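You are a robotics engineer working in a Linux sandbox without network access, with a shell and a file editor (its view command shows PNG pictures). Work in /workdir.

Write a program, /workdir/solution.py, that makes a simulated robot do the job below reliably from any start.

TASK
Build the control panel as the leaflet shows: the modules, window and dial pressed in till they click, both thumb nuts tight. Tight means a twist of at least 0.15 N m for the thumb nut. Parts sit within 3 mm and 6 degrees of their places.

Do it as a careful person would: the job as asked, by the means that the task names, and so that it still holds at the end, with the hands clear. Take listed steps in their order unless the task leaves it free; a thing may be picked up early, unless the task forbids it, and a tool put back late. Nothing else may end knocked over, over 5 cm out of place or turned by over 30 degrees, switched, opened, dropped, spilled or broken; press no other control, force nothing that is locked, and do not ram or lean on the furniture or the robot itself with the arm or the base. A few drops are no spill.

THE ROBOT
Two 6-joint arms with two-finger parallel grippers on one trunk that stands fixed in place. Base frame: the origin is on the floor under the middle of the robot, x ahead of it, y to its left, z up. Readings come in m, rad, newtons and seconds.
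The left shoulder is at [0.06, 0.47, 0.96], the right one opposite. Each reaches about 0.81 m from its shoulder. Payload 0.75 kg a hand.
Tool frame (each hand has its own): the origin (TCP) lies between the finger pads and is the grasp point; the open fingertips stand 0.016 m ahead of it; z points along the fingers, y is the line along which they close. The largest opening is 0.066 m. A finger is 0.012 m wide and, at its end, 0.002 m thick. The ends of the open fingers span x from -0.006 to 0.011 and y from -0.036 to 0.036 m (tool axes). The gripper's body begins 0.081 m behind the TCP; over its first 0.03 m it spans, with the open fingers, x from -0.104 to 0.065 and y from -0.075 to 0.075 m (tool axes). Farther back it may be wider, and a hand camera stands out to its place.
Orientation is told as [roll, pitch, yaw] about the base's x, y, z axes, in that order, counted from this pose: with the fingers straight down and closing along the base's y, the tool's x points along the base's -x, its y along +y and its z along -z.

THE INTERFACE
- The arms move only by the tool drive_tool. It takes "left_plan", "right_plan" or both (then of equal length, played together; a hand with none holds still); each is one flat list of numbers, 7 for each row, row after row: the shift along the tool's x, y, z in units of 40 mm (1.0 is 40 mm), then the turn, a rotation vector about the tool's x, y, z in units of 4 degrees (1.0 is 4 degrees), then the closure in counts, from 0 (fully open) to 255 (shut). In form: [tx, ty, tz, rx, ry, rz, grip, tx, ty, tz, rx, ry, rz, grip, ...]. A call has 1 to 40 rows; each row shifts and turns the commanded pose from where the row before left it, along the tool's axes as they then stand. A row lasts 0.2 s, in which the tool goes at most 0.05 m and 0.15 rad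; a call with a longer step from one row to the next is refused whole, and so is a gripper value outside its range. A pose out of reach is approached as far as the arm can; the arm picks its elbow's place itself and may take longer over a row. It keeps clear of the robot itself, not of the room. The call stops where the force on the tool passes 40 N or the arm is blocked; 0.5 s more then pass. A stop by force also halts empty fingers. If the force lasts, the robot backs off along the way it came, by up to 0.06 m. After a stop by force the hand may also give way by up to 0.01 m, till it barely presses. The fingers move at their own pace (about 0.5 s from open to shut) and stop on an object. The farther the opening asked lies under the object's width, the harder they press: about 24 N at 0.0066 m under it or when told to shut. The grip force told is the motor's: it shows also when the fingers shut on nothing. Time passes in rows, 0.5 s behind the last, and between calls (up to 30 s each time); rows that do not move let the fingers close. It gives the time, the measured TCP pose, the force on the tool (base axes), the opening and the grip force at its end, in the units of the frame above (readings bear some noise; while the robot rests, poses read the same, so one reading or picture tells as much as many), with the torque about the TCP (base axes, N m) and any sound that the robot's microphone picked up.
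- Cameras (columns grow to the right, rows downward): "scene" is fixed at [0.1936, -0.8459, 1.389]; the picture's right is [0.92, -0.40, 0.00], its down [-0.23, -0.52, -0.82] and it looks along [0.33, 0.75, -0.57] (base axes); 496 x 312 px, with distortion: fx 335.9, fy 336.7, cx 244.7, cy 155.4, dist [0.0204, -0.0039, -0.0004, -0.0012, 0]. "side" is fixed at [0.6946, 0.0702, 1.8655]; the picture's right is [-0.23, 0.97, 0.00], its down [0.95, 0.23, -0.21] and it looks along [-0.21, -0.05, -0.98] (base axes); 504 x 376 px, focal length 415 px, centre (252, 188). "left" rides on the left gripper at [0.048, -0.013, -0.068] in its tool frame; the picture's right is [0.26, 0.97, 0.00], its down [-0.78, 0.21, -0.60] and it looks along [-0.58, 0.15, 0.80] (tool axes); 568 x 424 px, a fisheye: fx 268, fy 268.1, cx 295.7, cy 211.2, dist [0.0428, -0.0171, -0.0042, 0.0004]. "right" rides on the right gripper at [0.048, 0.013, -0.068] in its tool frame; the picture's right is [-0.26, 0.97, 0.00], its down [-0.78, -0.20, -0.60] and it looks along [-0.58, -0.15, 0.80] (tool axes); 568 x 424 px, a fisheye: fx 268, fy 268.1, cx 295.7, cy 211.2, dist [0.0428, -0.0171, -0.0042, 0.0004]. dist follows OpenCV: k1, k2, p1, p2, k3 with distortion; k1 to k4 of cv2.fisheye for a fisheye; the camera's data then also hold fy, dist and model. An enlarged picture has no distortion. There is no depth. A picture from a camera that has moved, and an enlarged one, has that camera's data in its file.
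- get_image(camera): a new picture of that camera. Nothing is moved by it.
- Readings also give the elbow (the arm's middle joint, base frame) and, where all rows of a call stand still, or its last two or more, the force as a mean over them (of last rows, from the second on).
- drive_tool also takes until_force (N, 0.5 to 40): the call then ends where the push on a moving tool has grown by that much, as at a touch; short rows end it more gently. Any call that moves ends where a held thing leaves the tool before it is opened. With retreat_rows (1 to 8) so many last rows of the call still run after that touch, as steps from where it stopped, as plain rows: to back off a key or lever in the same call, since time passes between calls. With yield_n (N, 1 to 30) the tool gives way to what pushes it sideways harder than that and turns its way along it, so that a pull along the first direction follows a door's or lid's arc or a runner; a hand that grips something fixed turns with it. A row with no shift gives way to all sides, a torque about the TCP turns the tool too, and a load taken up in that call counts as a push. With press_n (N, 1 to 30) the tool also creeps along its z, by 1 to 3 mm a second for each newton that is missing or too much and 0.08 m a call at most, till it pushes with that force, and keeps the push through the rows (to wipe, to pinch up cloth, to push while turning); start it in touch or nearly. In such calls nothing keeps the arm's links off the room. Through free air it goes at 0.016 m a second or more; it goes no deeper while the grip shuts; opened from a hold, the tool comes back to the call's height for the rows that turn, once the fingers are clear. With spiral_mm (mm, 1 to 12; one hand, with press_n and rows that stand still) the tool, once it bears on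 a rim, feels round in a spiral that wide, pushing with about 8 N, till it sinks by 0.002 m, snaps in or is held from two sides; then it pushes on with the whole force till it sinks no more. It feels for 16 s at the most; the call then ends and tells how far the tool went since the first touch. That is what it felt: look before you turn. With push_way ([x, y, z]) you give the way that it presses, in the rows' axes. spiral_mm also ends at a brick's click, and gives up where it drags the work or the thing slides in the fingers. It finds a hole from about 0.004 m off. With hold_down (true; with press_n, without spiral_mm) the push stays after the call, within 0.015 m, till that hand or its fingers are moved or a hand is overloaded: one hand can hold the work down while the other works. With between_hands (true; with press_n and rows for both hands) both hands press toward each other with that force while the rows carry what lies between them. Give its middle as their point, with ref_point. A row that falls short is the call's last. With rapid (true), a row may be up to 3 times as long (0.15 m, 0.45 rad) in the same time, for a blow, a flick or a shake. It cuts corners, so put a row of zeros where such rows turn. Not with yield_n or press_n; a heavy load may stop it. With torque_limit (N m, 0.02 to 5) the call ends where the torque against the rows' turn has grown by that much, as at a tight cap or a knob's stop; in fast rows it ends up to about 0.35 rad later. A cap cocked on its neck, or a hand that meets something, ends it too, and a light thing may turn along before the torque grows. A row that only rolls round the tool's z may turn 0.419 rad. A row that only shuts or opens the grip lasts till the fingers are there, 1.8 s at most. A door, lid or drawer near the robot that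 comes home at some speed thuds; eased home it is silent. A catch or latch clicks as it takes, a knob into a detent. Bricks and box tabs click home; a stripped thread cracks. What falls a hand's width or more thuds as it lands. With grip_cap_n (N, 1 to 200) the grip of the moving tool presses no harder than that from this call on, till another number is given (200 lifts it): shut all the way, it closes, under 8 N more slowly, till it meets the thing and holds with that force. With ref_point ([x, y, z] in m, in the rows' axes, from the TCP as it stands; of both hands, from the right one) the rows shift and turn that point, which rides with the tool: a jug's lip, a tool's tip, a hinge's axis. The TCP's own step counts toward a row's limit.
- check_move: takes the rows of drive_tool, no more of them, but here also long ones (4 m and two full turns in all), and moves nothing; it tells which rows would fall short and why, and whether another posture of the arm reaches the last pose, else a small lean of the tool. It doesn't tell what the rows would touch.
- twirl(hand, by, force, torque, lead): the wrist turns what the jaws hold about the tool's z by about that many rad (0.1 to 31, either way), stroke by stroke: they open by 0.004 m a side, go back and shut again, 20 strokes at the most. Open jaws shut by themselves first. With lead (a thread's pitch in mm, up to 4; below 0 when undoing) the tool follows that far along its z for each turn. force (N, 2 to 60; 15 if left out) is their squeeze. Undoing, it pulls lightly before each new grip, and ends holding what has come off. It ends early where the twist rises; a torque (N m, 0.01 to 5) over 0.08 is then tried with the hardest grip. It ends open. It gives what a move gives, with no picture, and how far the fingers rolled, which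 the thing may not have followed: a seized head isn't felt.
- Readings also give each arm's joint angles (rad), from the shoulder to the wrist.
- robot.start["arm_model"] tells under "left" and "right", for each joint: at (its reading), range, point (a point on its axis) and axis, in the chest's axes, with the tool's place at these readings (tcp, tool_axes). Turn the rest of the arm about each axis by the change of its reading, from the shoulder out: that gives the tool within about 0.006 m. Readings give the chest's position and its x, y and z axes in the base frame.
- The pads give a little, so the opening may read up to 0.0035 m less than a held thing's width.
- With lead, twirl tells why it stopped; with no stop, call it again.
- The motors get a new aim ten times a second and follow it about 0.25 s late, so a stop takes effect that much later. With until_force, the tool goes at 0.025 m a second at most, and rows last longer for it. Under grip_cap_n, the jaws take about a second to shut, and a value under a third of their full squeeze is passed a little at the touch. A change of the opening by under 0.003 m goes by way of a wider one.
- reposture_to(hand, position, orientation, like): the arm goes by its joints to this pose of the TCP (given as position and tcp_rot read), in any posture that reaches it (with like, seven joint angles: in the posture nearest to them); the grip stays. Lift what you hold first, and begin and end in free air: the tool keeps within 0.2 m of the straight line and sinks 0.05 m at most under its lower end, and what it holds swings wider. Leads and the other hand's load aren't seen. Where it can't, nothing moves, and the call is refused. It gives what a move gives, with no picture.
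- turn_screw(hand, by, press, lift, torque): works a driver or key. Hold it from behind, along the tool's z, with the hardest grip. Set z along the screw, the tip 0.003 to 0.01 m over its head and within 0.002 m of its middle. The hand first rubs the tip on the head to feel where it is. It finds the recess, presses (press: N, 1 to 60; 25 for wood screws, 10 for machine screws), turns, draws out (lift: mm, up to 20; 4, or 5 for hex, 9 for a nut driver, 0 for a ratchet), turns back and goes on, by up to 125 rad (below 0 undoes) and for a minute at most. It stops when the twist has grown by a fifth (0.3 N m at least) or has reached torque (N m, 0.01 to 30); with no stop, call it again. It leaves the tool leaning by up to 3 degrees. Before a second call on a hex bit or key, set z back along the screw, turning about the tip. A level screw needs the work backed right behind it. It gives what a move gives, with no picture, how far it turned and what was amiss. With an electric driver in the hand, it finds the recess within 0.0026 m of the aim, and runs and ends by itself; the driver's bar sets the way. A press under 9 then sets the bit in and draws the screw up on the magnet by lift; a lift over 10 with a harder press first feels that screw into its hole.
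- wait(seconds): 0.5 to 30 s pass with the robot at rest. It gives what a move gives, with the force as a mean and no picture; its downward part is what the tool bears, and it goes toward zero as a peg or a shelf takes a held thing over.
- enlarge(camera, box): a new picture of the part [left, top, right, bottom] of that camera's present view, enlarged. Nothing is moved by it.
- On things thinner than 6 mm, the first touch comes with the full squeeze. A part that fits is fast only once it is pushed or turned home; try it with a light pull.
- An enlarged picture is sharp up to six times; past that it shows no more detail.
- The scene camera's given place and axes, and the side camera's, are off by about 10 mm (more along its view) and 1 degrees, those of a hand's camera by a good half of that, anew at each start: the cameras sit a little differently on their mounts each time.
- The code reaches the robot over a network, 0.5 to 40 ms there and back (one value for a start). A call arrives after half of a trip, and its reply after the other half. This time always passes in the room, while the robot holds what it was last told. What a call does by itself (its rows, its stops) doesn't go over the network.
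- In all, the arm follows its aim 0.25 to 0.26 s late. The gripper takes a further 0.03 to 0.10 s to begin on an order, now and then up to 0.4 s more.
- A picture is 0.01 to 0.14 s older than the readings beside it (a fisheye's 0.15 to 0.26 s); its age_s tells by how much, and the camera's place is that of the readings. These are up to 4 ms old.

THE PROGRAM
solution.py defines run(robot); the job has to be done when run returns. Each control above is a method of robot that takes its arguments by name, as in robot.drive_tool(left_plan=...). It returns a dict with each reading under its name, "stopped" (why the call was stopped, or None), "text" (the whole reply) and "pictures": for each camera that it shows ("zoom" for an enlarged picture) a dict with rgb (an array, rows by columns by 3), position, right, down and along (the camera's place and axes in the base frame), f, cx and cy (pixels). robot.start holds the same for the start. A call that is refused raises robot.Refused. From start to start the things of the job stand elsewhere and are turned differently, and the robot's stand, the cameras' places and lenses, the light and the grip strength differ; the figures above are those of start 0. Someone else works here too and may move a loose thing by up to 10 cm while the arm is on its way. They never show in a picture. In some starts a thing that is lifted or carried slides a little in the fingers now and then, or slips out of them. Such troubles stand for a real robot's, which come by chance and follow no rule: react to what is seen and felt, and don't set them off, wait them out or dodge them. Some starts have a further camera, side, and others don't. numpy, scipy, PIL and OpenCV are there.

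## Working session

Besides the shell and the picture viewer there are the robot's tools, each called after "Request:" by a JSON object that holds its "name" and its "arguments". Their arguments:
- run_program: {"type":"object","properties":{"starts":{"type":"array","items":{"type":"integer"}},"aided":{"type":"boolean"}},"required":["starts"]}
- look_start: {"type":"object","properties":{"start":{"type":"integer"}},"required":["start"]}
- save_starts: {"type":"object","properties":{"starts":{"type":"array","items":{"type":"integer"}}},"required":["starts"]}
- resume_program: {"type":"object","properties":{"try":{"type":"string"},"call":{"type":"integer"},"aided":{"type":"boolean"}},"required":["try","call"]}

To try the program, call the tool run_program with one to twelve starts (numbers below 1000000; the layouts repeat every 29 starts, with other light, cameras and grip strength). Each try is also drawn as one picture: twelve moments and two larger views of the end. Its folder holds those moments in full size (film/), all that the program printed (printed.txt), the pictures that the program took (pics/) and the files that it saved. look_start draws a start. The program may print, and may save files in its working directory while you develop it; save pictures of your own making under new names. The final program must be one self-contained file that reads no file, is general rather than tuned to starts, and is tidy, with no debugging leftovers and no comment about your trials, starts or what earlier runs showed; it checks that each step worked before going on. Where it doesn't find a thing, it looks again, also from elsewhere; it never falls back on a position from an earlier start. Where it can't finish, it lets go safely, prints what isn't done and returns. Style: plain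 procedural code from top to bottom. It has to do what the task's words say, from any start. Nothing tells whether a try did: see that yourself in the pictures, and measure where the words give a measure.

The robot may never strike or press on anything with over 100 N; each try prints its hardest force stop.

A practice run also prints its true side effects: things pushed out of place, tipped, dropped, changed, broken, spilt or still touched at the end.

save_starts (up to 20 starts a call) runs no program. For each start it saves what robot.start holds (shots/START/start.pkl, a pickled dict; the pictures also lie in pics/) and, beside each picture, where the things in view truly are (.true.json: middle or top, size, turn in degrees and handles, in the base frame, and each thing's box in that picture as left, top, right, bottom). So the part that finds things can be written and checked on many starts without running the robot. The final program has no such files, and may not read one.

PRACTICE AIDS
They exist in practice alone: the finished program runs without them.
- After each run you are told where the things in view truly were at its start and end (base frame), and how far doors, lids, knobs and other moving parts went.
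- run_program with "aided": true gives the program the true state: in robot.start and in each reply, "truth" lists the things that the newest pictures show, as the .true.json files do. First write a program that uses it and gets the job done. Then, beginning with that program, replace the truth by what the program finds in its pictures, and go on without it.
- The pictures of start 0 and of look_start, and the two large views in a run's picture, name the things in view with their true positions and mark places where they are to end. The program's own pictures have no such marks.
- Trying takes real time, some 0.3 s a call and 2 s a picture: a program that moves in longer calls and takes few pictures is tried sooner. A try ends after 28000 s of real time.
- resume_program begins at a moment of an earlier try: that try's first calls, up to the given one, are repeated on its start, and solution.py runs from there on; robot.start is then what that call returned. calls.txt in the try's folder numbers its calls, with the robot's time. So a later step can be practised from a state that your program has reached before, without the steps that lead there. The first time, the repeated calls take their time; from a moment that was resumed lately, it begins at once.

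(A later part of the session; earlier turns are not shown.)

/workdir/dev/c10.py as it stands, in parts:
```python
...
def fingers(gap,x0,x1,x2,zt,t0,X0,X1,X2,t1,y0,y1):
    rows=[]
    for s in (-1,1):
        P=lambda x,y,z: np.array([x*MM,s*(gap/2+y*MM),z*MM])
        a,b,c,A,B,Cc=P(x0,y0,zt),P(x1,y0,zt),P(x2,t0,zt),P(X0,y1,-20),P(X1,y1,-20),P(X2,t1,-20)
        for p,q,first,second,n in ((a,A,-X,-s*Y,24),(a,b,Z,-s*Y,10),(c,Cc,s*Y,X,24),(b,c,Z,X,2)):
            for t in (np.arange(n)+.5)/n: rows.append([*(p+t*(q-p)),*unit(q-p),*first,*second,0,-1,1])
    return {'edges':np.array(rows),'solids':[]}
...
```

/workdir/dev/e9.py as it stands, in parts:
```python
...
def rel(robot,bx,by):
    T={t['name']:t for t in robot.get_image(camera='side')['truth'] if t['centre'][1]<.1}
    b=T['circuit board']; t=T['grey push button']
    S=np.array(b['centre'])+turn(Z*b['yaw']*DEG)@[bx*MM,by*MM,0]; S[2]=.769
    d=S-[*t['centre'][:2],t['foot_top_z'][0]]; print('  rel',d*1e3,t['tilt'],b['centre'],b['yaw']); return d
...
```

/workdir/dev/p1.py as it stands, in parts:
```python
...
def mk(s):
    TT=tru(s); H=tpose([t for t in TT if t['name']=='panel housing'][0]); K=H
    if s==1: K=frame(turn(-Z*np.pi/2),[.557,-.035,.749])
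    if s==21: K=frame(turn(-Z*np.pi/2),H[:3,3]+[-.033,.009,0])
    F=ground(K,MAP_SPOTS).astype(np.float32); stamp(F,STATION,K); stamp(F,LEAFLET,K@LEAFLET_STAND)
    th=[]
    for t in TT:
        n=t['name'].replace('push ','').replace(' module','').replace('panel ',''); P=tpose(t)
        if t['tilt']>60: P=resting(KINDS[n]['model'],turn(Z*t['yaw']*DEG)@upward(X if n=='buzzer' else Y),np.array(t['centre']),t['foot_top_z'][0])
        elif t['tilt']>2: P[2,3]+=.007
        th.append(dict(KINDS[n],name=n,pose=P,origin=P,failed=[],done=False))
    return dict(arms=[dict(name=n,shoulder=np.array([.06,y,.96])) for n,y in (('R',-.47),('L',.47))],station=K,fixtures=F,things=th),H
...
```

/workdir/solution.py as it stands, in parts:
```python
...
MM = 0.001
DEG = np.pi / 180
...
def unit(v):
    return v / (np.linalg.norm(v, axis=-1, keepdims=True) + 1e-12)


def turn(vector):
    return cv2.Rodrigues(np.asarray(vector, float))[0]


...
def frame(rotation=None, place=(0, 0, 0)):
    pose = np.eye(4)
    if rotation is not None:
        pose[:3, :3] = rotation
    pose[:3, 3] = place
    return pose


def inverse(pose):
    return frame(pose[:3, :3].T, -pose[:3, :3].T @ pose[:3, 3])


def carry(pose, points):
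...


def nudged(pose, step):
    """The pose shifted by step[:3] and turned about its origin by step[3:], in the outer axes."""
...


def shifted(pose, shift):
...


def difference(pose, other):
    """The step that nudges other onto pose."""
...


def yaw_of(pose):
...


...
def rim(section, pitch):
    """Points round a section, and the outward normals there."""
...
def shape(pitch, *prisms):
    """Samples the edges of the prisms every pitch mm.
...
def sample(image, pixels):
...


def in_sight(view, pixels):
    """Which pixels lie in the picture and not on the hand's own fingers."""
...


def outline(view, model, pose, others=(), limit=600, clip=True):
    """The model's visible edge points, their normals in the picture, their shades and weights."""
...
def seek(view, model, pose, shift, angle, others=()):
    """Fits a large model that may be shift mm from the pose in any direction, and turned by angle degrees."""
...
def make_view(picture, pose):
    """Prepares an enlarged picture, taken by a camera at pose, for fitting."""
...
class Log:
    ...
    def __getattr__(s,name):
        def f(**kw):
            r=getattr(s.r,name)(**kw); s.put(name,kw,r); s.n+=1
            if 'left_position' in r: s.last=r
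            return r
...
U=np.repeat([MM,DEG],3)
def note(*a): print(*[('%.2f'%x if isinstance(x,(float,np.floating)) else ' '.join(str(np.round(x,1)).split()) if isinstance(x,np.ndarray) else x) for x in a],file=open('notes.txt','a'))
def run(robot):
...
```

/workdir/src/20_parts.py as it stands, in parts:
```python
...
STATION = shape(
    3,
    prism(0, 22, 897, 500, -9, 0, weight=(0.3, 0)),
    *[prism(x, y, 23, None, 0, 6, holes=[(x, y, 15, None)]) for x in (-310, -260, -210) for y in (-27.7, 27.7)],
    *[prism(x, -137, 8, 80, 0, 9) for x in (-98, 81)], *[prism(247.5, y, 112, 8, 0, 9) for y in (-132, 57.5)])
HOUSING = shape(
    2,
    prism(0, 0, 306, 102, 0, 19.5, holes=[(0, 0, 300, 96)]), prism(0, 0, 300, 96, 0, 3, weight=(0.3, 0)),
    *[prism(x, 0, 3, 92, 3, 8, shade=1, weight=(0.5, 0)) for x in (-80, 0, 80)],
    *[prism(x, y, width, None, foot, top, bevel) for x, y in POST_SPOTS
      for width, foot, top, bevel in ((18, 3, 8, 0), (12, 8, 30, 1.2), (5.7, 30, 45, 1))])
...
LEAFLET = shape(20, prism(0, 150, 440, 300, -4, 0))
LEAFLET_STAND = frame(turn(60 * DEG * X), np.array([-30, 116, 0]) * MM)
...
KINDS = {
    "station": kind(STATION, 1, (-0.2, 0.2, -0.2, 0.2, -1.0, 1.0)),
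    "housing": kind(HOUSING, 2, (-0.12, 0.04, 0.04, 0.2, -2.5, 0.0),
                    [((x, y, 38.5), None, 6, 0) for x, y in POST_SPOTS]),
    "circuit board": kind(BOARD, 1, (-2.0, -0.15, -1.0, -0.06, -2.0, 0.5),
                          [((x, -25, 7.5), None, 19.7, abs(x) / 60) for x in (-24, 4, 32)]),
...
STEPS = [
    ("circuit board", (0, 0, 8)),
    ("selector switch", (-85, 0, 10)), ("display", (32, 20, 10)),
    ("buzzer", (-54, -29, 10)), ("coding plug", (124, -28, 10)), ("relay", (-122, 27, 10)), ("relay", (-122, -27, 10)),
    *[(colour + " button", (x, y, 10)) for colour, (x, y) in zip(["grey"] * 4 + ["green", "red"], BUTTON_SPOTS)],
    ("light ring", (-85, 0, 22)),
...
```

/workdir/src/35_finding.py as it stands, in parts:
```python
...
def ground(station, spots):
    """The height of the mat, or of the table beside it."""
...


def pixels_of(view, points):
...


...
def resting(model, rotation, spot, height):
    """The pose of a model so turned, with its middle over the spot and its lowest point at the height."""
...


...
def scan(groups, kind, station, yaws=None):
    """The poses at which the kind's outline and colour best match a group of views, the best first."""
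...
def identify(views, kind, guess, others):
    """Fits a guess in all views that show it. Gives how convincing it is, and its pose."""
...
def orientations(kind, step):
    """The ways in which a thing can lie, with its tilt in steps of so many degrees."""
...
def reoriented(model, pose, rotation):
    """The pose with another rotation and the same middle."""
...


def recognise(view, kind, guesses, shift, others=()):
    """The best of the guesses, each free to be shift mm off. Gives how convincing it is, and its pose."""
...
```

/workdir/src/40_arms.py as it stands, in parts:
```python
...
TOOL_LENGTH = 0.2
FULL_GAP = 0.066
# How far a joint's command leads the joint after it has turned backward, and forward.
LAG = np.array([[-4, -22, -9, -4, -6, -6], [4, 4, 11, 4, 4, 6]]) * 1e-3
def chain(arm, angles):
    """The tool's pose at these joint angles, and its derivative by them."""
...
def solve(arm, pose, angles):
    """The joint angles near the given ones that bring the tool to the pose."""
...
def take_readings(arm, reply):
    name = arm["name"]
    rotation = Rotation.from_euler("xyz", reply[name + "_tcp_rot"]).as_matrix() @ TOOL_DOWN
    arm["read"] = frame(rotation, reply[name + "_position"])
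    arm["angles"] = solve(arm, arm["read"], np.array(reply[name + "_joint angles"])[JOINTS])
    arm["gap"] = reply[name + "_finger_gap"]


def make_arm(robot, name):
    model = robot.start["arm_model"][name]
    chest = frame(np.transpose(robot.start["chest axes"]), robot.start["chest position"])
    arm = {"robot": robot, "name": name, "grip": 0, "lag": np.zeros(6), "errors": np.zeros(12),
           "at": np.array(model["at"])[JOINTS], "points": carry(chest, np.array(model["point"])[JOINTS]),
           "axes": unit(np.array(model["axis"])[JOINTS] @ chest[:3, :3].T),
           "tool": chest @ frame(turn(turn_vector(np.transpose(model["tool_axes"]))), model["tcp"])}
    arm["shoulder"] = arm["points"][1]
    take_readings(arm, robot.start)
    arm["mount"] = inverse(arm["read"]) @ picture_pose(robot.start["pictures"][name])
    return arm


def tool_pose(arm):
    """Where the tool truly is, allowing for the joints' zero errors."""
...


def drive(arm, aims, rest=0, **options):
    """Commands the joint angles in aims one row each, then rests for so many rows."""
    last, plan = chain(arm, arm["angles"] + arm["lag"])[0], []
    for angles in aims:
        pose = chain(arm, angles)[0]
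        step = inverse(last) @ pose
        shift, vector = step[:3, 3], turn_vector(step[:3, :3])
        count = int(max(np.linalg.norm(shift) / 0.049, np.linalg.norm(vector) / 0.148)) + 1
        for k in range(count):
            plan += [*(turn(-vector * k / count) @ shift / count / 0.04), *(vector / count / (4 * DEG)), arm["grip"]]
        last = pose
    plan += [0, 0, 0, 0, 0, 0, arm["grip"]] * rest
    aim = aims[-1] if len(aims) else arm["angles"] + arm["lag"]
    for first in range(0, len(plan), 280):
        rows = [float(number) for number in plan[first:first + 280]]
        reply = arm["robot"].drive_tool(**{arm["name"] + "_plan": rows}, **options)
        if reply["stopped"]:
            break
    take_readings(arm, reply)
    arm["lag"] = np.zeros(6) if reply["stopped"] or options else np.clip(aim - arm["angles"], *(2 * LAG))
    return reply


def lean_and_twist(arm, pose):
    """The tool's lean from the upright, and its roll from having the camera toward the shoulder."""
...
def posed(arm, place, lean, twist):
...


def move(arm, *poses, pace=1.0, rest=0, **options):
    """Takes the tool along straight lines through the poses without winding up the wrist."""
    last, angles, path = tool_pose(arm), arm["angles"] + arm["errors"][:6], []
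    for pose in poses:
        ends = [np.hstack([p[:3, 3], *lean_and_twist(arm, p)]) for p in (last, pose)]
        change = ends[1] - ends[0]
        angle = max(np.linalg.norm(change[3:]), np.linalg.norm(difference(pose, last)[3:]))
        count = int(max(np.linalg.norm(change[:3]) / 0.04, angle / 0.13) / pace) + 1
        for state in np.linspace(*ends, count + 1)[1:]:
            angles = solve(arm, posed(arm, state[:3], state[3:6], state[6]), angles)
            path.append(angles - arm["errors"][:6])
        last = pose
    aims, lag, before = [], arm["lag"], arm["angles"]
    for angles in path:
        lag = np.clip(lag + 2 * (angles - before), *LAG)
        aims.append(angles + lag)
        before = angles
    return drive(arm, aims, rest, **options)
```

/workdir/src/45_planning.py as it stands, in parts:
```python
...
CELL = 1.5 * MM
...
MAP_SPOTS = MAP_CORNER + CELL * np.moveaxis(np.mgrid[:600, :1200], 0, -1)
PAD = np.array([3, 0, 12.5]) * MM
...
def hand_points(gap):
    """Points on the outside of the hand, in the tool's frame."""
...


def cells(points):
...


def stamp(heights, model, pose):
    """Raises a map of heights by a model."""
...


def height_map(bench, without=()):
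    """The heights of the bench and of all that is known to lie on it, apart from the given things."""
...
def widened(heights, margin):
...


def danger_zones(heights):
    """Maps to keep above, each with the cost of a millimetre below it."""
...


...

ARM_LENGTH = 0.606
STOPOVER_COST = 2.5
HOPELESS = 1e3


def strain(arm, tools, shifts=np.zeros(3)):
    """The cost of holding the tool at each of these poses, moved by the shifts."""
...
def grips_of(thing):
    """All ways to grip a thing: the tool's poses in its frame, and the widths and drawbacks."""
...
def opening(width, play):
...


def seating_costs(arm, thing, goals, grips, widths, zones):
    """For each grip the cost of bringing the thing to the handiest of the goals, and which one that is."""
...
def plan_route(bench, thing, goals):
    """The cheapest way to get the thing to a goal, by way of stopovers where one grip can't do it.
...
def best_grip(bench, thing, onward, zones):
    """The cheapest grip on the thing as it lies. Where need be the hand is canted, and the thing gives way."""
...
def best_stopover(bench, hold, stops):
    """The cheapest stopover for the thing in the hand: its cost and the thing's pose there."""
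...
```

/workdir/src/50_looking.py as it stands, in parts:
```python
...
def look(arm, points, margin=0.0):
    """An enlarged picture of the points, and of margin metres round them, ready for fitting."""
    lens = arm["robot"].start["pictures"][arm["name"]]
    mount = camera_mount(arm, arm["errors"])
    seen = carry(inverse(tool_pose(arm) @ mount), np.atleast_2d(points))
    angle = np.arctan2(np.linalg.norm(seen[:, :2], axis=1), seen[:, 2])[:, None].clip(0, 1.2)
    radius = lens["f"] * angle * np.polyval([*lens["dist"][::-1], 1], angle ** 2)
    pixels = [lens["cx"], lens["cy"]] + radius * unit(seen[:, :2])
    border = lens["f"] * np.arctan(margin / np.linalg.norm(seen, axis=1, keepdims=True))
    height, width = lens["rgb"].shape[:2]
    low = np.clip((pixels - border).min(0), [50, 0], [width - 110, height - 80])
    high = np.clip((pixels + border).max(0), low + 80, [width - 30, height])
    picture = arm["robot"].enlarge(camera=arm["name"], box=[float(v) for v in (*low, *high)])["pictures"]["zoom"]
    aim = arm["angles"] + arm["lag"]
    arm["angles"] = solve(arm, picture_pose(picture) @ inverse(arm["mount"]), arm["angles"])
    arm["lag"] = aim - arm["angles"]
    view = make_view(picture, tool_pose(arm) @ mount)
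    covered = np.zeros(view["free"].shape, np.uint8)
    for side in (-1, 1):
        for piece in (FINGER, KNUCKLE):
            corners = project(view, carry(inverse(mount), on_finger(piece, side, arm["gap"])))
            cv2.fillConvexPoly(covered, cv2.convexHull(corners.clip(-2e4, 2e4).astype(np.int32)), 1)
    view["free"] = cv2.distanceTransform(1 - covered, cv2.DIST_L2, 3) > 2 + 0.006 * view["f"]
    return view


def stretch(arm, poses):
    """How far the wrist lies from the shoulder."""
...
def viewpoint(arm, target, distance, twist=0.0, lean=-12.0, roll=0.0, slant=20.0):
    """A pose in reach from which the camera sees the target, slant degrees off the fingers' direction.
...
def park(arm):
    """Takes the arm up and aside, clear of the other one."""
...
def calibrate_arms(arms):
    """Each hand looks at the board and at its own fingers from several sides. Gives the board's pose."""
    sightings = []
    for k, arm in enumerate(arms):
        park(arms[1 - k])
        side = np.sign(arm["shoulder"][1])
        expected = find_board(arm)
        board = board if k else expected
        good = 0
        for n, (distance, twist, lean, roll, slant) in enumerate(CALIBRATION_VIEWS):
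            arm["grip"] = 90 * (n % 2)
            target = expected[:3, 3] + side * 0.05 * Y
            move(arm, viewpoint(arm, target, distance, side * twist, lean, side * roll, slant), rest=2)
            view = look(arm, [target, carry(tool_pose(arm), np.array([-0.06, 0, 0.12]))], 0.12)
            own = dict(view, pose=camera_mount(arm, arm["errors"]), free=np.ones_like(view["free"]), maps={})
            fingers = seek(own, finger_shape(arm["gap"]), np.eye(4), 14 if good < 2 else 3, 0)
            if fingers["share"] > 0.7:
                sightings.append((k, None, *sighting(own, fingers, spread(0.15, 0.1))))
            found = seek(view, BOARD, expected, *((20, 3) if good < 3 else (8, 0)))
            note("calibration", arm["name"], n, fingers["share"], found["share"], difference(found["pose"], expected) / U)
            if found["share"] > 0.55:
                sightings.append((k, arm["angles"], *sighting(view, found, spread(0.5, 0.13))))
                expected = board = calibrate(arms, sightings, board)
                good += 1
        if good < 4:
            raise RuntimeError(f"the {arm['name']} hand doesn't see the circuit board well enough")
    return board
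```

```bash
cd /workdir && python3 - <<'E'
s=open('src/40_arms.py').read()
a=s.index("def move(")
s=s[:a]+'''def between(arm, start, end, pace=1.0):
    """The poses of a straight move, one for each row, that doesn't wind up the wrist or overstretch the arm."""
    ends = [np.hstack([pose[:3, 3], *lean_and_twist(arm, pose)]) for pose in (start, end)]
    change = ends[1] - ends[0]
    angle = max(np.linalg.norm(change[3:]), np.linalg.norm(difference(end, start)[3:]))
    count = int(max(np.linalg.norm(change[:3]) / 0.04, angle / 0.13) / pace) + 1
    for state in np.linspace(*ends, count + 1)[1:]:
        pose = posed(arm, state[:3], state[3:6], state[6])
        wrist = carry(pose, -TOOL_LENGTH * Z) - arm["shoulder"]
        yield shifted(pose, unit(wrist) * min(0, ARM_LENGTH - 0.007 - np.linalg.norm(wrist)))


def move(arm, *poses, pace=1.0, rest=0):
    """Takes the tool along straight lines through the poses, each joint's command leading it by its lag."""
    angles, lag, aims = arm["angles"] + arm["errors"][:6], arm["lag"], []
    for start, end in zip((tool_pose(arm), *poses), poses):
        for pose in between(arm, start, end, pace):
            before, angles = angles, solve(arm, pose, angles)
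            lag = np.clip(lag + 2 * (angles - before), *LAG)
            aims.append(angles - arm["errors"][:6] + lag)
    reply = drive(arm, aims, rest)
    if reply["stopped"]:
        raise RuntimeError(reply["stopped"])


def push(arm, targets, lag, rest=0):
    """Leads the tool through (pose, force) pairs, using the joints' softness to press with each force."""
    angles, aims = arm["angles"] + arm["errors"][:6], []
    for pose, force in targets:
        angles = solve(arm, pose, angles)
        aims.append(angles - arm["errors"][:6] + lag + force @ chain(arm, angles)[1][:3] / STIFFNESS)
    return drive(arm, aims, rest)


def set_gap(arm, gap):
    """Sets the opening that the next rows ask for."""
    arm["grip"] = float(np.clip(255 * (1 - gap / FULL_GAP), 0, 255))
'''
s=s.replace('''FULL_GAP = 0.066
''','''ARM_LENGTH = 0.606
FULL_GAP = 0.066
STIFFNESS = np.array([70, 220, 200, 50, 60, 20])
''')
s=s.replace('''np.clip(aim - arm["angles"], *(2 * LAG))''','''aim - arm["angles"]''')
open('src/40_arms.py','w').write(s)
s=open('src/45_planning.py').read().replace("ARM_LENGTH = 0.606\n",""); open('src/45_planning.py','w').write(s)
s=open('src/50_looking.py').read()
s=s.replace('''    view = make_view(picture, tool_pose(arm) @ mount)
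''','''    view = dict(make_view(picture, tool_pose(arm) @ mount), target=np.atleast_2d(points).mean(0), white=arm["white"])
''')
s=s.replace('''            note("calibration", arm["name"], n, fingers["share"], found["share"], difference(found["pose"], expected) / U)\n''','')
open('src/50_looking.py','w').write(s)
s=open('src/40_arms.py').read().replace('''"errors": np.zeros(12),
''','''"errors": np.zeros(12), "white": np.full(3, 4.8),
''');open('src/40_arms.py','w').write(s)
E
cat > src/60_knowing.py <<'E'


# ---------------------------------------------------------------- keeping track of the things

def new_thing(name, pose=None):
    return dict(KINDS[name], name=name, pose=pose, seat=None, failed=[])


def things_named(bench, name):
    return [thing for thing in bench["things"] if thing["name"] == name]


def middle_of(thing):
    return carry(thing["pose"], thing["model"]["middle"])


def is_large(thing):
    return thing["model"]["radius"] > 0.1


def neighbours(bench, thing, pose):
    """The things that may hide some of the thing at that pose."""
    return [(other["model"], other["pose"]) for other in bench["things"]
            if other is not thing and other["pose"] is not None
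            and np.linalg.norm(other["pose"][:3, 3] - pose[:3, 3]) < thing["model"]["radius"] + other["model"]["radius"] + 0.04]


def nearest_arm(bench, point):
    return min(bench["arms"], key=lambda arm: np.linalg.norm(point - arm["shoulder"])
               + 0.3 * np.linalg.norm(point - tool_pose(arm)[:3, 3]))


def travel(bench, arm, pose):
    """Takes the tool and its load over all obstacles to the pose, or as near above it as there is room."""
    for other in bench["arms"]:
        if other is not arm:
            park(other)
    hold, start = bench["hold"], tool_pose(arm)
    points = np.vstack([hand_points(gap) for gap in (arm["gap"], FULL_GAP * (1 - arm["grip"] / 255))])
    if hold:
        points = np.vstack([points, carry(inverse(hold["grip"]), hold["thing"]["model"]["skin"])])
    heights = widened(height_map(bench, [hold["thing"]] if hold else []), 15)

    def least_height(tool):
        spots = carry(tool, points)
        return tool[2, 3] + (heights[cells(spots)] - spots[:, 2]).max()

    top = max(least_height(tool) for tool in between(arm, start, pose, 0.4)) + 0.018
    over = [shifted(tool, max(top - tool[2, 3], 0) * Z) for tool in (start, pose)]
    move(arm, *over, pose, rest=2)
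    if hold:
        hold["thing"]["pose"] = tool_pose(arm) @ inverse(hold["grip"])


def look_at(bench, arm, target, distance, margin, twist=0.0, lean=-5.0):
    """Takes an open hand's camera to about that distance from the target, and looks."""
    heights = widened(height_map(bench), 15)
    for distance in distance + np.arange(0, 0.1, 0.01):
        pose = viewpoint(arm, target, distance, twist, lean, slant=17)
        points = carry(pose, hand_points(FULL_GAP))
        if (points[:, 2] > heights[cells(points)] + 0.012).all():
            break
    set_gap(arm, FULL_GAP)
    travel(bench, arm, pose)
    return look(arm, target, margin)


def survey(bench, shift=0.0, twist=0.0):
    """Pictures of the whole bench from above."""
    targets = [carry(bench["station"], np.array([x + shift, y, 0]))
               for x in np.arange(-0.45, 0.5, 0.18) for y in (-0.13, 0.04)]
    views = []
    for arm in bench["arms"][::-1]:
        for target in sorted((t for t in targets if t[1] * arm["shoulder"][1] > 0), key=lambda t: abs(t[1])):
            x, y, _ = target - arm["shoulder"]
            views.append(look_at(bench, arm, target, 0.29, 0.16, twist - np.arctan2(y, x) / DEG))
    return views


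def is_taken(bench, thing, pose):
    """Whether something else is known to be where the thing is guessed to be."""
    middle = carry(pose, thing["model"]["middle"])
    x, y, _ = carry(inverse(bench["station"]), middle)
    if y < -0.27 or bench["fixtures"][cells(middle)] > bench["station"][2, 3] + 0.012:
        return True
    if any(np.hypot(*(body["section"][0][:2] - [x, y])) < 4 * MM for body in STATION["solids"]):
        return True
    if any(name == thing["name"] and np.linalg.norm((spot - middle)[:2]) < 0.01 for name, spot in bench["mistakes"]):
        return True
    return not is_large(thing) and any(
        (np.abs(carry(inverse(other["pose"]), middle) - other["model"]["middle"]) < other["model"]["size"] / 2
         + 0.02 * np.abs(other["pose"][2, :3])).all()
        for other in bench["things"] if other["pose"] is not None and not (bench["begun"] and is_large(other)))


def search(bench, views, things):
    """Gives the things the most convincing poses that the views show for them."""
    options = []
    for name in dict.fromkeys(thing["name"] for thing in things):
        alike, guesses = [thing for thing in things if thing["name"] == name], []
        thing = alike[0]
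        for score, pose in scan([views] if is_large(thing) else [[view] for view in views], thing, bench["station"]):
            known = any(np.linalg.norm(difference(pose, other)[:3]) < 8 * MM for _, other in guesses)
            if len(guesses) < len(alike) + 7 and not known and not is_taken(bench, thing, pose):
                guesses.append((score, pose))
        for score, guess in guesses[:1 if is_large(thing) else None]:
            support, pose = (1, guess) if is_large(thing) else identify(views, thing, guess, neighbours(bench, thing, guess))
            if score + support > 1.3:
                options.append((score + support + 0.4 * (thing["model"]["radius"] > 0.02), alike, pose))
    for score, alike, pose in sorted(options, key=lambda option: -option[0]):
        thing = next((thing for thing in alike if thing["pose"] is None), None)
        if thing and not is_taken(bench, thing, pose):
            thing["pose"] = pose
            note(" search", thing["name"], score, middle_of(thing) / MM)


def take_stock(robot):
    """Calibrates the arms, and finds the station and the things on it."""
    arms = [make_arm(robot, name) for name in ("right", "left")]
    board = calibrate_arms(arms)
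    station = frame(turn(-Z * np.pi / 2), board[:3, 3] + [0.137, 0, -0.009])
    bench = {"arms": arms, "station": station, "hold": None, "mistakes": [], "begun": False,
             "fixtures": np.full(MAP_SPOTS.shape[:2], station[2, 3], np.float32),
             "things": [new_thing("housing"), new_thing("circuit board", board)] + [new_thing(s[0]) for s in STEPS[1:]]}
    views = survey(bench)
    station = bench["station"] = scan([views], KINDS["station"], station, np.arange(-110, -70, 0.5) * DEG)[0][1]
    bench["fixtures"] = ground(station, MAP_SPOTS).astype(np.float32)
    stamp(bench["fixtures"], STATION, station)
    stamp(bench["fixtures"], LEAFLET, station @ LEAFLET_STAND)
    x, y = np.mgrid[-0.44:0.44:0.01, -0.21:0.1:0.01].reshape(2, -1)
    mat = carry(station, np.c_[x, y, 0 * x][np.abs(x) > 0.16])
    for arm in arms:
        seen = [(view, pixels_of(view, mat)) for view in views if view["white"] is arm["white"]]
        colours = np.log(np.vstack([sample(v["smooth"], p[None])[0, in_sight(v, p)] for v, p in seen]) + 6)
        arm["white"][:] = np.median(colours - colours[:, 1:2], 0) + np.percentile(colours[:, 1], 70)
        note("arm", arm["errors"][:6] / DEG, arm["errors"][6:] / U, np.exp(arm["white"]))
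    for large in (True, False):
        search(bench, views, [t for t in bench["things"] if t["pose"] is None and is_large(t) == large])
    return bench


def close_guesses(thing, pose, thorough):
    """The poses to try for a thing that lies about where the pose is."""
    model = thing["model"]
    if is_large(thing):
        tilts = (0, -3, 3, -6, 6, -10, 10)[:7 if thorough else 3]
        return [nudged(pose, np.r_[rise * MM * Z, pose[:3, :3] @ [2 * a, b, yaw] * DEG])
                for rise in (0, 7, -7) for a in tilts for b in tilts for yaw in (0, -1.5, 1.5)]
    return [pose] + [reoriented(model, pose, rotation) for rotation in orientations(thing, 15 if thorough else 90)]


def tidied(thing, pose):
    """Of the poses that look alike, one with its top up, and if it is round, with its y level."""
    if thing["reversible"] and pose[2, 2] < 0:
        pose = reoriented(thing["model"], pose, pose[:3, :3] @ turn(np.pi * X))
    if not thing["folds"]:
        pose = pose @ frame(turn(Z * np.arctan2(pose[2, 1], pose[2, 0])))
    return pose


def with_mark(view, pose):
    """The dial's pose turned so that its y points to the red mark."""
    yaws = np.arange(0, 360) * DEG
    spots = np.array([8.5, 11, 14, 17, 19.5])[:, None, None] * np.c_[-np.sin(yaws), np.cos(yaws), 0 * yaws] + 18.7 * Z
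    red, green, blue = np.log(sample(view["smooth"], pixels_of(view, carry(pose, spots * MM))) + 20).mean(0).T
    redness = ndimage.gaussian_filter1d(red - green, 4, mode="wrap")
    return pose @ frame(turn(Z * yaws[redness.argmax()])) if np.ptp(redness) > 0.04 else pose


def examine(bench, thing):
    """Looks closely at where the thing should be, if need be from several sides. Tells whether it is there."""
    arm, pose, radius, earlier = nearest_arm(bench, middle_of(thing)), thing["pose"], thing["model"]["radius"], []
    for twist, lean in ((0, 0), (70, 12), (-70, 12)):
        view = look_at(bench, arm, carry(pose, thing["model"]["middle"]), 0.14 + 0.7 * radius, radius + 0.022, twist, lean)
        others = neighbours(bench, thing, pose)
        score, found = recognise(view, thing, close_guesses(thing, pose, False), 12, others)
        if score < 0.8:
            score, found = max((score, found), recognise(view, thing, close_guesses(thing, pose, True), 12, others),
                               key=lambda r: r[0] + 0.03 * (r[1] is found))
        found = tidied(thing, found)
        note(" examine", thing["name"], arm["name"], score, (carry(found, thing["model"]["middle"]) - middle_of(thing)) / MM,
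             "tilt", np.arccos(found[2, 2]) / DEG, "foot", (carry(found, thing["model"]["skin"])[:, 2].min() - bench["station"][2, 3]) / MM)
        show(view, thing["model"], found, others, score)
        agreed = any(np.linalg.norm(found[:3, 3] - other[:3, 3]) < 5 * MM and found[:3, 2] @ other[:3, 2] > 0.99 for other in earlier)
        if score > 0.78 and found[2, 2] > 0.98 or score > 0.55 and agreed:
            thing["pose"] = with_mark(view, found) if thing["name"] == "dial" else found
            return True
        if score > 0.55:
            earlier.append(found)
            pose = found
    return False


def find(bench, thing):
    """Makes sure of the thing's pose: looks where it was, then round there, then over the whole bench."""
    last = None if thing["pose"] is None else middle_of(thing)
    if last is not None and examine(bench, thing):
        return
    for attempt in range(last is None, 3):
        if attempt:
            views = survey(bench, 0.09 * attempt - 0.135, 60 * attempt - 90)
        else:
            last[2] = bench["station"][2, 3]
            views = [look_at(bench, nearest_arm(bench, last), last, 0.27, 0.16, twist) for twist in (-45, 45)]
        bench["mistakes"] = []
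        for _ in range(2):
            thing["pose"] = None
            search(bench, views, [thing])
            if thing["pose"] is None:
                break
            if examine(bench, thing):
                return
            bench["mistakes"].append((thing["name"], middle_of(thing)))
    thing["pose"] = None
    raise LookupError(f"the {thing['name']} isn't found")


def place_panel(bench, pose):
    """Moves the housing and all that is fitted to it."""
    for thing in bench["things"]:
        if thing["seat"] is not None:
            thing["pose"] = pose @ thing["seat"]


def panel_top(bench):
    """The uppermost large part of the panel."""
    return [thing for thing in bench["things"] if thing["seat"] is not None and is_large(thing)][-1]


def sight_panel(bench, view):
    """Brings the panel's pose up to date from a view. Tells whether the view shows it."""
    top = panel_top(bench)
    others = neighbours(bench, top, top["pose"])
    for shift, angle in ((7, 1.5), (24, 9)):
        found = seek(view, top["model"], top["pose"], shift, angle, others)
        note(" panel", found["share"], difference(found["pose"], top["pose"]) / U)
        if found["share"] > 0.6:
            place_panel(bench, found["pose"] @ inverse(top["seat"]))
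            show(view, top["model"], found["pose"], others, found["share"])
            return True
    show(view, top["model"], found["pose"], others, found["share"])
    return False


def find_panel(bench):
    """Looks at the panel from above, and seeks it if it has been moved. Gives the view."""
    top = panel_top(bench)
    for twist in (0, 60, -60):
        view = look_at(bench, nearest_arm(bench, middle_of(top)), middle_of(top), 0.26, 0.2, twist)
        if sight_panel(bench, view):
            return view
        yaws = yaw_of(top["pose"]) + np.arange(-45, 45, 1.5) * DEG
        for score, pose in scan([[view]], top, shifted(bench["station"], top["seat"][2, 3] * Z), yaws)[:1]:
            if score > 0.6:
                place_panel(bench, pose @ inverse(top["seat"]))
    raise LookupError("the housing isn't found")


def find_front(bench):
    """Turns the housing's frame so that its front is the long wall with the light label."""
    housing = bench["things"][0]
    find(bench, housing)
    if housing["pose"][0, 1] < 0:
        housing["pose"] = housing["pose"] @ frame(turn(np.pi * Z))
    x, z = np.mgrid[-60:61:2, 6:15:2] * MM
    wall = carry(housing["pose"], np.dstack([x, 0 * x - 51 * MM, z]))
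    view = look_at(bench, nearest_arm(bench, wall[30, 2]), wall[30, 2], 0.2, 0.08, lean=25)
    light = np.log(sample(view["smooth"], pixels_of(view, wall)).mean(2) + 6)
    contrast = np.median(light[np.abs(x) < 0.024]) - np.median(light[np.abs(x) > 0.032])
    note(" label", contrast)
    housing["seat"] = np.eye(4)
    if contrast < 0.2:
        housing["pose"] = housing["pose"] @ frame(turn(np.pi * Z))
E
cat > src/70_handling.py <<'E'


# ---------------------------------------------------------------- picking up and putting down

def approach(arm, pose, tolerance, rise=0.02):
    """Comes down on the pose, anew with a corrected aim till the tool rests within tolerance mm of it."""
    correction = np.zeros(6)
    for attempt in range(5):
        aim = nudged(pose, correction)
        move(arm, shifted(aim, rise * Z), shifted(aim, 0.4 * rise * Z), aim, rest=1)
        miss = difference(pose, tool_pose(arm))
        note("  approach", attempt, miss / U)
        if np.linalg.norm(miss[:3] * [1, 1, 0.6]) < (tolerance + 0.15 * attempt) * MM:
            break
        correction += miss * (0.8, 0.5)[attempt > 0]


def relax(arm, rest=0):
    """Takes the push off the tool, leaving it where it is."""
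    return push(arm, [(tool_pose(arm), np.zeros(3))], LAG.mean(0), rest)


def lift(arm, height):
    """Raises the tool straight up, first taking up the joints' lag."""
    pose = tool_pose(arm)
    push(arm, [(pose, 3 * Z)], LAG.mean(0))
    move(arm, shifted(pose, 0.3 * height * Z), shifted(pose, height * Z), pace=0.4)


def grasp(bench, thing, choice):
    """Closes the fingers on the thing, after a last look at it from just above."""
    arm = choice["arm"]
    set_gap(arm, choice["gap"])
    travel(bench, arm, shifted(thing["pose"] @ choice["reach"], 0.035 * Z))
    if thing["seat"] is not None:
        seen = sight_panel(bench, look(arm, carry(thing["pose"] @ choice["reach"], PAD), 0.12))
    else:
        target = carry(thing["pose"] @ choice["reach"], PAD) if is_large(thing) else middle_of(thing)
        view, others = look(arm, target, min(thing["model"]["radius"], 0.1) + 0.02), neighbours(bench, thing, thing["pose"])
        score, pose = recognise(view, thing, [shifted(thing["pose"], z * MM * Z) for z in (0, -3, 3)], 9, others)
        note(" hover", score, difference(pose, thing["pose"]) / U)
        show(view, thing["model"], pose, others, score)
        seen = score > 0.5
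        thing["pose"] = pose if seen else thing["pose"]
    if not seen:
        raise RuntimeError(f"the {thing['name']} isn't where it was")
    approach(arm, thing["pose"] @ choice["reach"], 2.2)
    set_gap(arm, 0)
    drive(arm, [], 3)
    note(" gap", arm["gap"] / MM, choice["width"] / MM)
    if not choice["width"] - 4 * MM < arm["gap"] < choice["width"] + 6 * MM:
        release(bench, arm, choice["gap"])
        raise RuntimeError(f"the fingers missed the {thing['name']}")


def release(bench, arm, gap):
    """Opens the fingers where they are, and lifts them clear."""
    hold, bench["hold"] = bench["hold"], None
    relax(arm)
    if hold:
        hold["thing"]["pose"] = tool_pose(arm) @ inverse(hold["grip"])
    set_gap(arm, gap)
    drive(arm, [], 3)
    lift(arm, 0.035)


def check_hold(bench):
    """Measures how the thing lies in the fingers."""
    hold = bench["hold"]
    arm, thing = hold["arm"], hold["thing"]
    if arm["gap"] < hold["width"] - 4 * MM:
        raise RuntimeError(f"the {thing['name']} has slipped out of the fingers")
    pad = carry(tool_pose(arm), PAD)
    target = pad if is_large(thing) else carry(tool_pose(arm) @ inverse(hold["grip"]), thing["model"]["middle"])
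    view = look(arm, target, min(thing["model"]["radius"], 0.1) + 0.012)
    tool = tool_pose(arm)
    for pitches, cants in (((0, -4, 4), (0, -4, 4)), (np.arange(-45, 46, 5), np.arange(-30, 31, 5))):
        turns = [turn(np.array([cant, pitch, 0]) * DEG) for pitch in pitches for cant in cants]
        guesses = [tool @ frame(rotation, PAD - rotation @ PAD) @ inverse(hold["grip"]) for rotation in turns]
        score, pose = recognise(view, thing, guesses, 7)
        note(" hold", score, difference(inverse(tool) @ pose, inverse(hold["grip"])) / U)
        if score > 0.7:
            break
    show(view, thing["model"], pose, (), score)
    if score < 0.45:
        raise RuntimeError(f"the {thing['name']} can't be made out between the fingers")
    thing["pose"], hold["grip"] = pose, inverse(pose) @ tool


def set_down(bench, pose):
    """Puts the held thing down at about that pose."""
    hold = bench["hold"]
    arm = hold["arm"]
    move(arm, shifted(pose @ hold["grip"], 8 * MM * Z), shifted(pose @ hold["grip"], 3 * MM * Z), pace=0.4)
    tool = tool_pose(arm)
    drop = (pose @ hold["grip"])[2, 3] - tool[2, 3]
    push(arm, [(shifted(tool, (drop - depth * MM) * Z), -force * Z) for depth, force in ((-1, 0), (1, 0), (2.5, 2))], arm["lag"])
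    note(" set down", difference(tool_pose(arm), pose @ hold["grip"]) / U)
    release(bench, arm, opening(hold["width"], 7))


def let_go(bench):
    """Ends a try that went wrong: puts down what is held, and lifts the hands clear."""
    hold = bench["hold"]
    if hold:
        arm, thing = hold["arm"], hold["thing"]
        thing["pose"] = tool_pose(arm) @ inverse(hold["grip"])
        try:
            relax(arm, 2)
            if arm["gap"] > 3 * MM:
                pose = best_stopover(bench, hold, hold["stops"])[1]
                travel(bench, arm, shifted(pose @ hold["grip"], 0.02 * Z))
                set_down(bench, pose)
            else:
                middle = middle_of(thing)
                thing["pose"] = resting(thing["model"], thing["pose"][:3, :3], middle, height_map(bench, [thing])[cells(middle)])
        except RuntimeError:
            release(bench, arm, opening(hold["width"], 5))
        bench["hold"] = None
    for arm in bench["arms"]:
        if tool_pose(arm)[2, 3] < bench["station"][2, 3] + 0.06:
            lift(arm, 0.04)


# ---------------------------------------------------------------- fitting parts to their seats

# How far above its seat a part first meets the socket or the peg that it goes into or over, in mm.
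SOCKET_DEPTH = {"selector switch": 4.7, "display": 4.7, "buzzer": 3.9, "coding plug": 4.7, "relay": 4.7,
                "grey button": 9.9, "green button": 9.9, "red button": 9.9, "window": 4.5}
PEG_HEIGHT = {"circuit board": 22, "light ring": 24, "fascia": 15, "thumb nut": 12, "dial": 12}
CLICKING = ("selector switch", "display", "buzzer", "coding plug", "relay", "window", "dial")


def height_over(hold, goal):
    """How far the held thing is above the goal, in mm."""
    return ((tool_pose(hold["arm"]) @ inverse(hold["grip"]))[2, 3] - goal[2, 3]) / MM


def slide_into_socket(hold, goal):
    """Dips the part's leading corner into the socket, draws it against the far wall, and rights the part."""
    arm, thing = hold["arm"], hold["thing"]
    (_, _, *half), is_round = thing["model"]["solids"][0]["section"]
    inward = unit((arm["shoulder"] - goal[:3, 3]) @ goal[:3, :2])
    way = inward if is_round else np.sign(inward)
    corner = carry(goal, np.r_[way * half, 0])
    tilt = np.cross(Z, goal[:3, :2] @ (way * MM / half))
    way, depth = goal[:3, :2] @ way, SOCKET_DEPTH[thing["name"]]

    def tool(tipping, ahead, height):
        rotation = turn(tipping * tilt)
        return frame(rotation, corner - rotation @ corner + (ahead * way + (depth + height) * Z) * MM) @ goal @ hold["grip"]

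    approach(arm, tool(1, -3.5, 3), 1.8, 0.016)
    lag = arm["lag"]
    stages = [(1, -3.5, 0, 0, 0), (1, -3.5, -1.5, 2, 0), (1, -3.5, -1.5, 2, 0),
              (1, -2, -1.5, 2, 0.5), (1, 0, -2, 2, 1), (1, 1, -2, 2, 1.5), (1, 2, -2, 2, 2), (1, 2, -2, 2, 2),
              (0.7, 1, -2, 2, 2), (0.4, 1, -2, 2, 1.5), (0.15, 1, -3, 2, 1), (0, 1, -4, 2, 0.5), (-0.15, 0.5, -4, 3, 0), (0, 0.5, -4, 3, 0)]
    push(arm, [(tool(*place), along * unit(way) - down * Z) for *place, down, along in stages], lag, 1)
    note(" slid", height_over(hold, goal), difference(tool_pose(arm) @ inverse(hold["grip"]), goal) / U)
    return height_over(hold, goal) < depth - 1.5


def lower_onto_peg(hold, goal):
    """Lowers the part over its peg, feeling round for it with a light push."""
    arm, height = hold["arm"], PEG_HEIGHT[hold["thing"]["name"]]
    approach(arm, shifted(goal @ hold["grip"], (height + 3) * MM * Z), 1.0)
    tool, lag = tool_pose(arm), arm["lag"]
    tool = shifted(tool, -height_over(hold, goal) * MM * Z)
    for radius in (0, 1.5, 2.5):
        ways = [np.array([np.cos(a), np.sin(a), 0]) for a in np.linspace(0, 2 * np.pi, 13 if radius else 2)]
        push(arm, [(shifted(tool, (radius * way + (height - 3) * Z) * MM), 0.4 * radius * way - 1.5 * Z)
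                   for way in [*ways, 0 * Z]], lag, 1)
        note(" peg", radius, height_over(hold, goal), difference(tool_pose(arm) @ inverse(hold["grip"]), goal) / U)
        if height_over(hold, goal) < height - 2.5:
            tool = tool_pose(arm)
            push(arm, [(shifted(tool, -drop * MM * Z), -Z) for drop in np.linspace(0, height_over(hold, goal), 7)], lag, 1)
            note(" down", height_over(hold, goal), difference(tool_pose(arm) @ inverse(hold["grip"]), goal) / U)
            return True
    return False


def press_down(arm):
    """Presses ever harder till a click is heard. Tells whether it was."""
    tool, clicks = tool_pose(arm), arm["clicks"]
    for force in (6, 12, 18, 24, 30):
        reply = push(arm, [(tool, -(force - 3) * Z), (tool, -force * Z)], LAG.mean(0), 1)
        note("  press", force, difference(tool_pose(arm), tool) / U, np.array(reply[arm["name"] + "_ft_force"]))
        if arm["clicks"] > clicks or reply["stopped"]:
            break
    relax(arm)
    return arm["clicks"] > clicks


def tighten(arm):
    """Runs the held nut down its stud till it is tight. Tells whether it is."""
    for _ in range(6):
        reply = arm["robot"].twirl(hand=arm["name"], by=31, force=15, torque=0.25, lead=1)
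        take_readings(arm, reply)
        arm["lag"] = np.zeros(6)
        note(" twirl", tool_pose(arm)[:3, 3] / MM, arm["gap"] / MM)
        if reply["stopped"]:
            return True
    return False


def goals_of(bench, thing, seat):
    """The poses in which the thing sits right on the seat."""
    goal = bench["things"][0]["pose"] @ seat
    turns = thing["alike"][:1 if thing["name"] == "dial" else None]
    return np.array([reoriented(thing["model"], goal, (goal @ other)[:3, :3]) for other in turns])


def put_in_seat(bench, seat, which):
    """Brings the held part into its seat, and presses or turns it home."""
    hold = bench["hold"]
    arm, thing = hold["arm"], hold["thing"]
    name = thing["name"]
    hover = max(SOCKET_DEPTH.get(name, 0), PEG_HEIGHT.get(name, 0), 32 * (name == "circuit board")) + 20
    for attempt in range(3):
        over = shifted(goals_of(bench, thing, seat)[which] @ hold["grip"], hover * MM * Z)
        if attempt:
            lift(arm, 0.015)
            move(arm, over, rest=2)
        else:
            travel(bench, arm, over)
        check_hold(bench)
        if not sight_panel(bench, look(arm, goals_of(bench, thing, seat)[0][:3, 3], 0.13)):
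            raise RuntimeError("the panel isn't where it was")
        clicks = arm["clicks"]
        if (slide_into_socket if name in SOCKET_DEPTH else lower_onto_peg)(hold, goals_of(bench, thing, seat)[which]):
            break
        truth(arm, name)
    else:
        raise RuntimeError(f"the {name} doesn't go into its seat")
    truth(arm, name)
    if name in CLICKING:
        thing["fast"] = arm["clicks"] > clicks or press_down(arm)
    if name == "thumb nut":
        thing["fast"] = tighten(arm)
    release(bench, arm, opening(hold["width"], 3))
    truth(arm, name)


def carry_toward_seat(bench, thing, seat):
    """Takes the part into its seat, or to the next stopover on the way."""
    thing["origin"], thing["fast"] = thing["pose"], False
    choice, stops = plan_route(bench, thing, goals_of(bench, thing, seat))
    if choice["cost"] >= HOPELESS:
        raise RuntimeError(f"there is no way to grip the {thing['name']}")
    arm, reach = choice["arm"], thing["pose"] @ choice["reach"]
    note(" plan", arm["name"], choice["cost"], "lean", np.arccos(min(1, -reach[2, 2])) / DEG, "width", choice["width"] / MM, "stretch", stretch(arm, reach) / MM)
    thing["failed"].append(reach[:3, :3])
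    grasp(bench, thing, choice)
    hold = bench["hold"] = dict(choice, thing=thing, stops=stops)
    lift(arm, 0.03)
    drive(arm, [], 1)
    check_hold(bench)
    zones = danger_zones(height_map(bench, [thing]))
    (cost,), (which,) = seating_costs(arm, thing, goals_of(bench, thing, seat), hold["grip"][None], [hold["width"]], zones)
    detour, pose = best_stopover(bench, hold, stops)
    note(" seat cost", cost, "detour", detour)
    if cost < detour + 1.5:
        put_in_seat(bench, seat, which)
    else:
        travel(bench, arm, shifted(pose @ hold["grip"], 0.02 * Z))
        check_hold(bench)
        set_down(bench, pose)
    thing["failed"].pop()
E
cat > src/80_job.py <<'E'


# ---------------------------------------------------------------- the job

def handiest_place(bench, seats, leeway):
    """Where the panel can be slid to so that the seats lie best in reach, and how much better that is."""
    housing = bench["things"][0]
    pose, station = housing["pose"], bench["station"]
    heights = height_map(bench, [thing for thing in bench["things"] if thing["seat"] is not None])
    room = cv2.distanceTransform((np.abs(heights - station[2, 3]) < MM).astype(np.uint8), cv2.DIST_L2, 3) * CELL
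    border = carry(pose, rim(HOUSING["solids"][0]["section"], 4 * MM)[0])
    x, y = np.mgrid[-0.25:0.251:0.005, -0.06:0.031:0.005].reshape(2, -1)
    shifts = np.vstack([np.zeros(3), np.c_[x, y, 0 * x] @ station[:3, :3].T])
    spots = carry(pose, np.array(seats) * MM) + shifts[:, None]
    spans = np.min([np.linalg.norm((spots - arm["shoulder"])[..., :2], axis=2) for arm in bench["arms"]], 0)
    costs = ((np.maximum(spans - 0.565, 0) / leeway) ** 2).mean(1) + np.linalg.norm(shifts, axis=1) / 0.2
    needed = min(room[cells(border)].min() - MM, 8 * MM)
    for i in np.argsort(costs):
        if room[cells(border + np.linspace(0, shifts[i], 30)[:, None])].min() >= needed:
            return shifted(pose, shifts[i]), costs[0] - costs[i]


def slide_panel(bench, target):
    """Grips a bare stud and slides the panel toward the target pose."""
    housing = bench["things"][0]
    grips = grips_of(housing)[0]
    zones = danger_zones(height_map(bench, [housing]))
    way = np.linalg.norm((target @ grips - housing["pose"] @ grips)[:, :2, 3], axis=1)
    onward = np.array([strain(arm, target @ grips) for arm in bench["arms"]]) + (way.max() - way) / 0.003
    choice = best_grip(bench, housing, onward, zones)
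    arm = choice["arm"]
    note(" slide panel", arm["name"], choice["cost"], difference(target, housing["pose"]) / U)
    grasp(bench, housing, choice)
    step = difference(target, housing["pose"]) * [1, 1, 0, 0, 0, 1]
    grip = inverse(housing["pose"]) @ tool_pose(arm)
    try:
        move(arm, nudged(housing["pose"], step) @ grip, pace=0.15)
        place_panel(bench, nudged(housing["pose"], step))
    finally:
        release(bench, arm, choice["gap"])
    find_panel(bench)
    note(" slid panel", difference(target, housing["pose"]) / U)


def bring_into_reach(bench, seats, leeway):
    for _ in range(4):
        target, gain = handiest_place(bench, seats, leeway)
        if gain < 0.15:
            break
        slide_panel(bench, target)


def is_seated(bench, thing, seat):
    misses = [difference(thing["pose"], goal) for goal in goals_of(bench, thing, seat)]
    miss = min(misses, key=lambda m: np.linalg.norm(m[3:]))
    if not thing["folds"] and thing["name"] != "dial":
        miss[5] = 0
    note(" seated?", miss / U)
    return np.linalg.norm(miss[:3]) < 3.5 * MM and np.linalg.norm(miss[3:]) < 5 * DEG


def fit_part(bench, number):
    """Does one step of the leaflet, looking and trying again till it is done."""
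    name, place = STEPS[number]
    seat = frame(None, np.array(place) * MM)
    spot = carry(bench["things"][0]["pose"], seat[:3, 3])
    loose = [thing for thing in things_named(bench, name) if thing["seat"] is None]
    thing = min(loose, key=lambda t: 9 if t["pose"] is None else np.linalg.norm(middle_of(t) - spot))
    for attempt in range(7):
        try:
            note("STEP", number, name, attempt, "call", calls(bench))
            if name == "thumb nut":
                bring_into_reach(bench, [place], 0.015)
            elif number == 1:
                bring_into_reach(bench, [place for _, place in STEPS], 0.07)
            find(bench, thing)
            if np.linalg.norm(difference(thing["pose"], bench["things"][0]["pose"] @ seat)[:3]) < 0.03:
                arm = nearest_arm(bench, middle_of(thing))
                if not is_large(thing) and not sight_panel(bench, look(arm, middle_of(thing), 0.14)):
                    find_panel(bench)
                if is_seated(bench, thing, seat):
                    thing["seat"] = seat
                    note("DONE", name, thing.get("fast"))
                    return
            carry_toward_seat(bench, thing, seat)
        except RuntimeError as trouble:
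            note("TROUBLE", str(trouble)[:150])
            let_go(bench)
    raise LookupError(f"the {name} doesn't get into its seat")


def run(robot):
    robot = Log(robot)
    bench = take_stock(robot)
    find_front(bench)
    bench["begun"] = True
    for number in range(len(STEPS)):
        fit_part(bench, number)
    for arm in bench["arms"]:
        park(arm)
E
cat > dev/log.py <<'E'


import pickle, time, os
np.set_printoptions(precision=2,suppress=True,linewidth=200)
LOG=[]
class Log:
    def __init__(s,robot):
        s.r=robot; s.start=robot.start; s.Refused=robot.Refused; s.f=open('log.pkl','wb'); s.put('start',{},robot.start); s.last=robot.start; s.n=0; s.shown=0; LOG.append(s)
    def put(s,name,kw,r):
        q={k:(v if k!='pictures' else {c:{a:b for a,b in p.items() if a!='rgb'} for c,p in v.items()}) for k,v in r.items()}
        pickle.dump((name,kw,q,time.time()),s.f); s.f.flush()
    def __getattr__(s,name):
        def f(**kw):
            r=getattr(s.r,name)(**kw); s.put(name,kw,r); s.n+=1
            if 'left_position' in r:
                s.last=r
                x=[l for l in r['text'].split('\n') if l.strip() and not l.startswith(('left_','right_','time','chest'))]
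                if x and name not in('enlarge','get_image'): note('   TEXT',s.n,' | '.join(x)[:400])
            return r
        return f
U=np.repeat([MM,DEG],3)
def note(*a): print(*[('%.2f'%x if isinstance(x,(float,np.floating)) else ' '.join(str(np.round(x,1)).split()) if isinstance(x,np.ndarray) else x) for x in a],file=open('notes.txt','a'))
def calls(bench): return '%d t=%d cpu=%d'%(LOG[0].n,LOG[0].last['time'],time.process_time())
def show(view,model,pose,others,score):
    im=(255*(np.clip(view['smooth'],0,255)/255)**.7).astype(np.uint8)[...,::-1].copy()
    for u in outline(view,model,pose,others,limit=900)['pixels']: cv2.circle(im,tuple(int(x) for x in np.round(u*16)),12,(255,0,255),-1,cv2.LINE_AA,4)
    cv2.putText(im,'%d %.2f'%(LOG[0].n,score),(4,28),0,1,(0,255,255),2); cv2.imwrite('v%04d.jpg'%LOG[0].n,im); note('     pic',LOG[0].n)
def truth(arm,name):
    if 'truth' not in arm['robot'].start: return
    T=arm['robot'].get_image(camera='side' if 'side' in arm['robot'].start['pictures'] else 'scene')['truth']
    H=[t for t in T if t['name']=='panel housing']; C=[t for t in T if t['name'].replace('push ','').replace(' module','')==name]
    if H and C:
        H=H[0]; t=min(C,key=lambda t:np.linalg.norm(t['centre']-tool_pose(arm)[:3,3])); d=turn(-Z*H['yaw']*DEG)@(np.array(t['centre'])-H['centre'])
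        note('   TRUE',name,d[:2]/MM,'foot',(t['foot_top_z'][0]-.749)/MM,'yaw',t['yaw']-H['yaw'],'tilt',t['tilt'],'housing',H['centre'][:2],H['yaw'])
E
python3 - <<'E'
s=open('/workdir/src/40_arms.py').read()
s=s.replace('''    arm["gap"] = reply[name + "_finger_gap"]
''','''    arm["gap"] = reply[name + "_finger_gap"]
    arm["clicks"] += "click" in reply["text"]
''').replace('''"grip": 0, "lag"''','''"grip": 0, "clicks": 0, "lag"''')
open('/workdir/src/40_arms.py','w').write(s)
E
cat > build.sh <<'E'
cd /workdir; cat src/*.py dev/log.py > solution.py; python3 -c "import solution"; python3 -m pyflakes solution.py 2>/dev/null | head
E
sh build.sh; wc -l src/*.py | tail -1
```

```text
 1801 total
```

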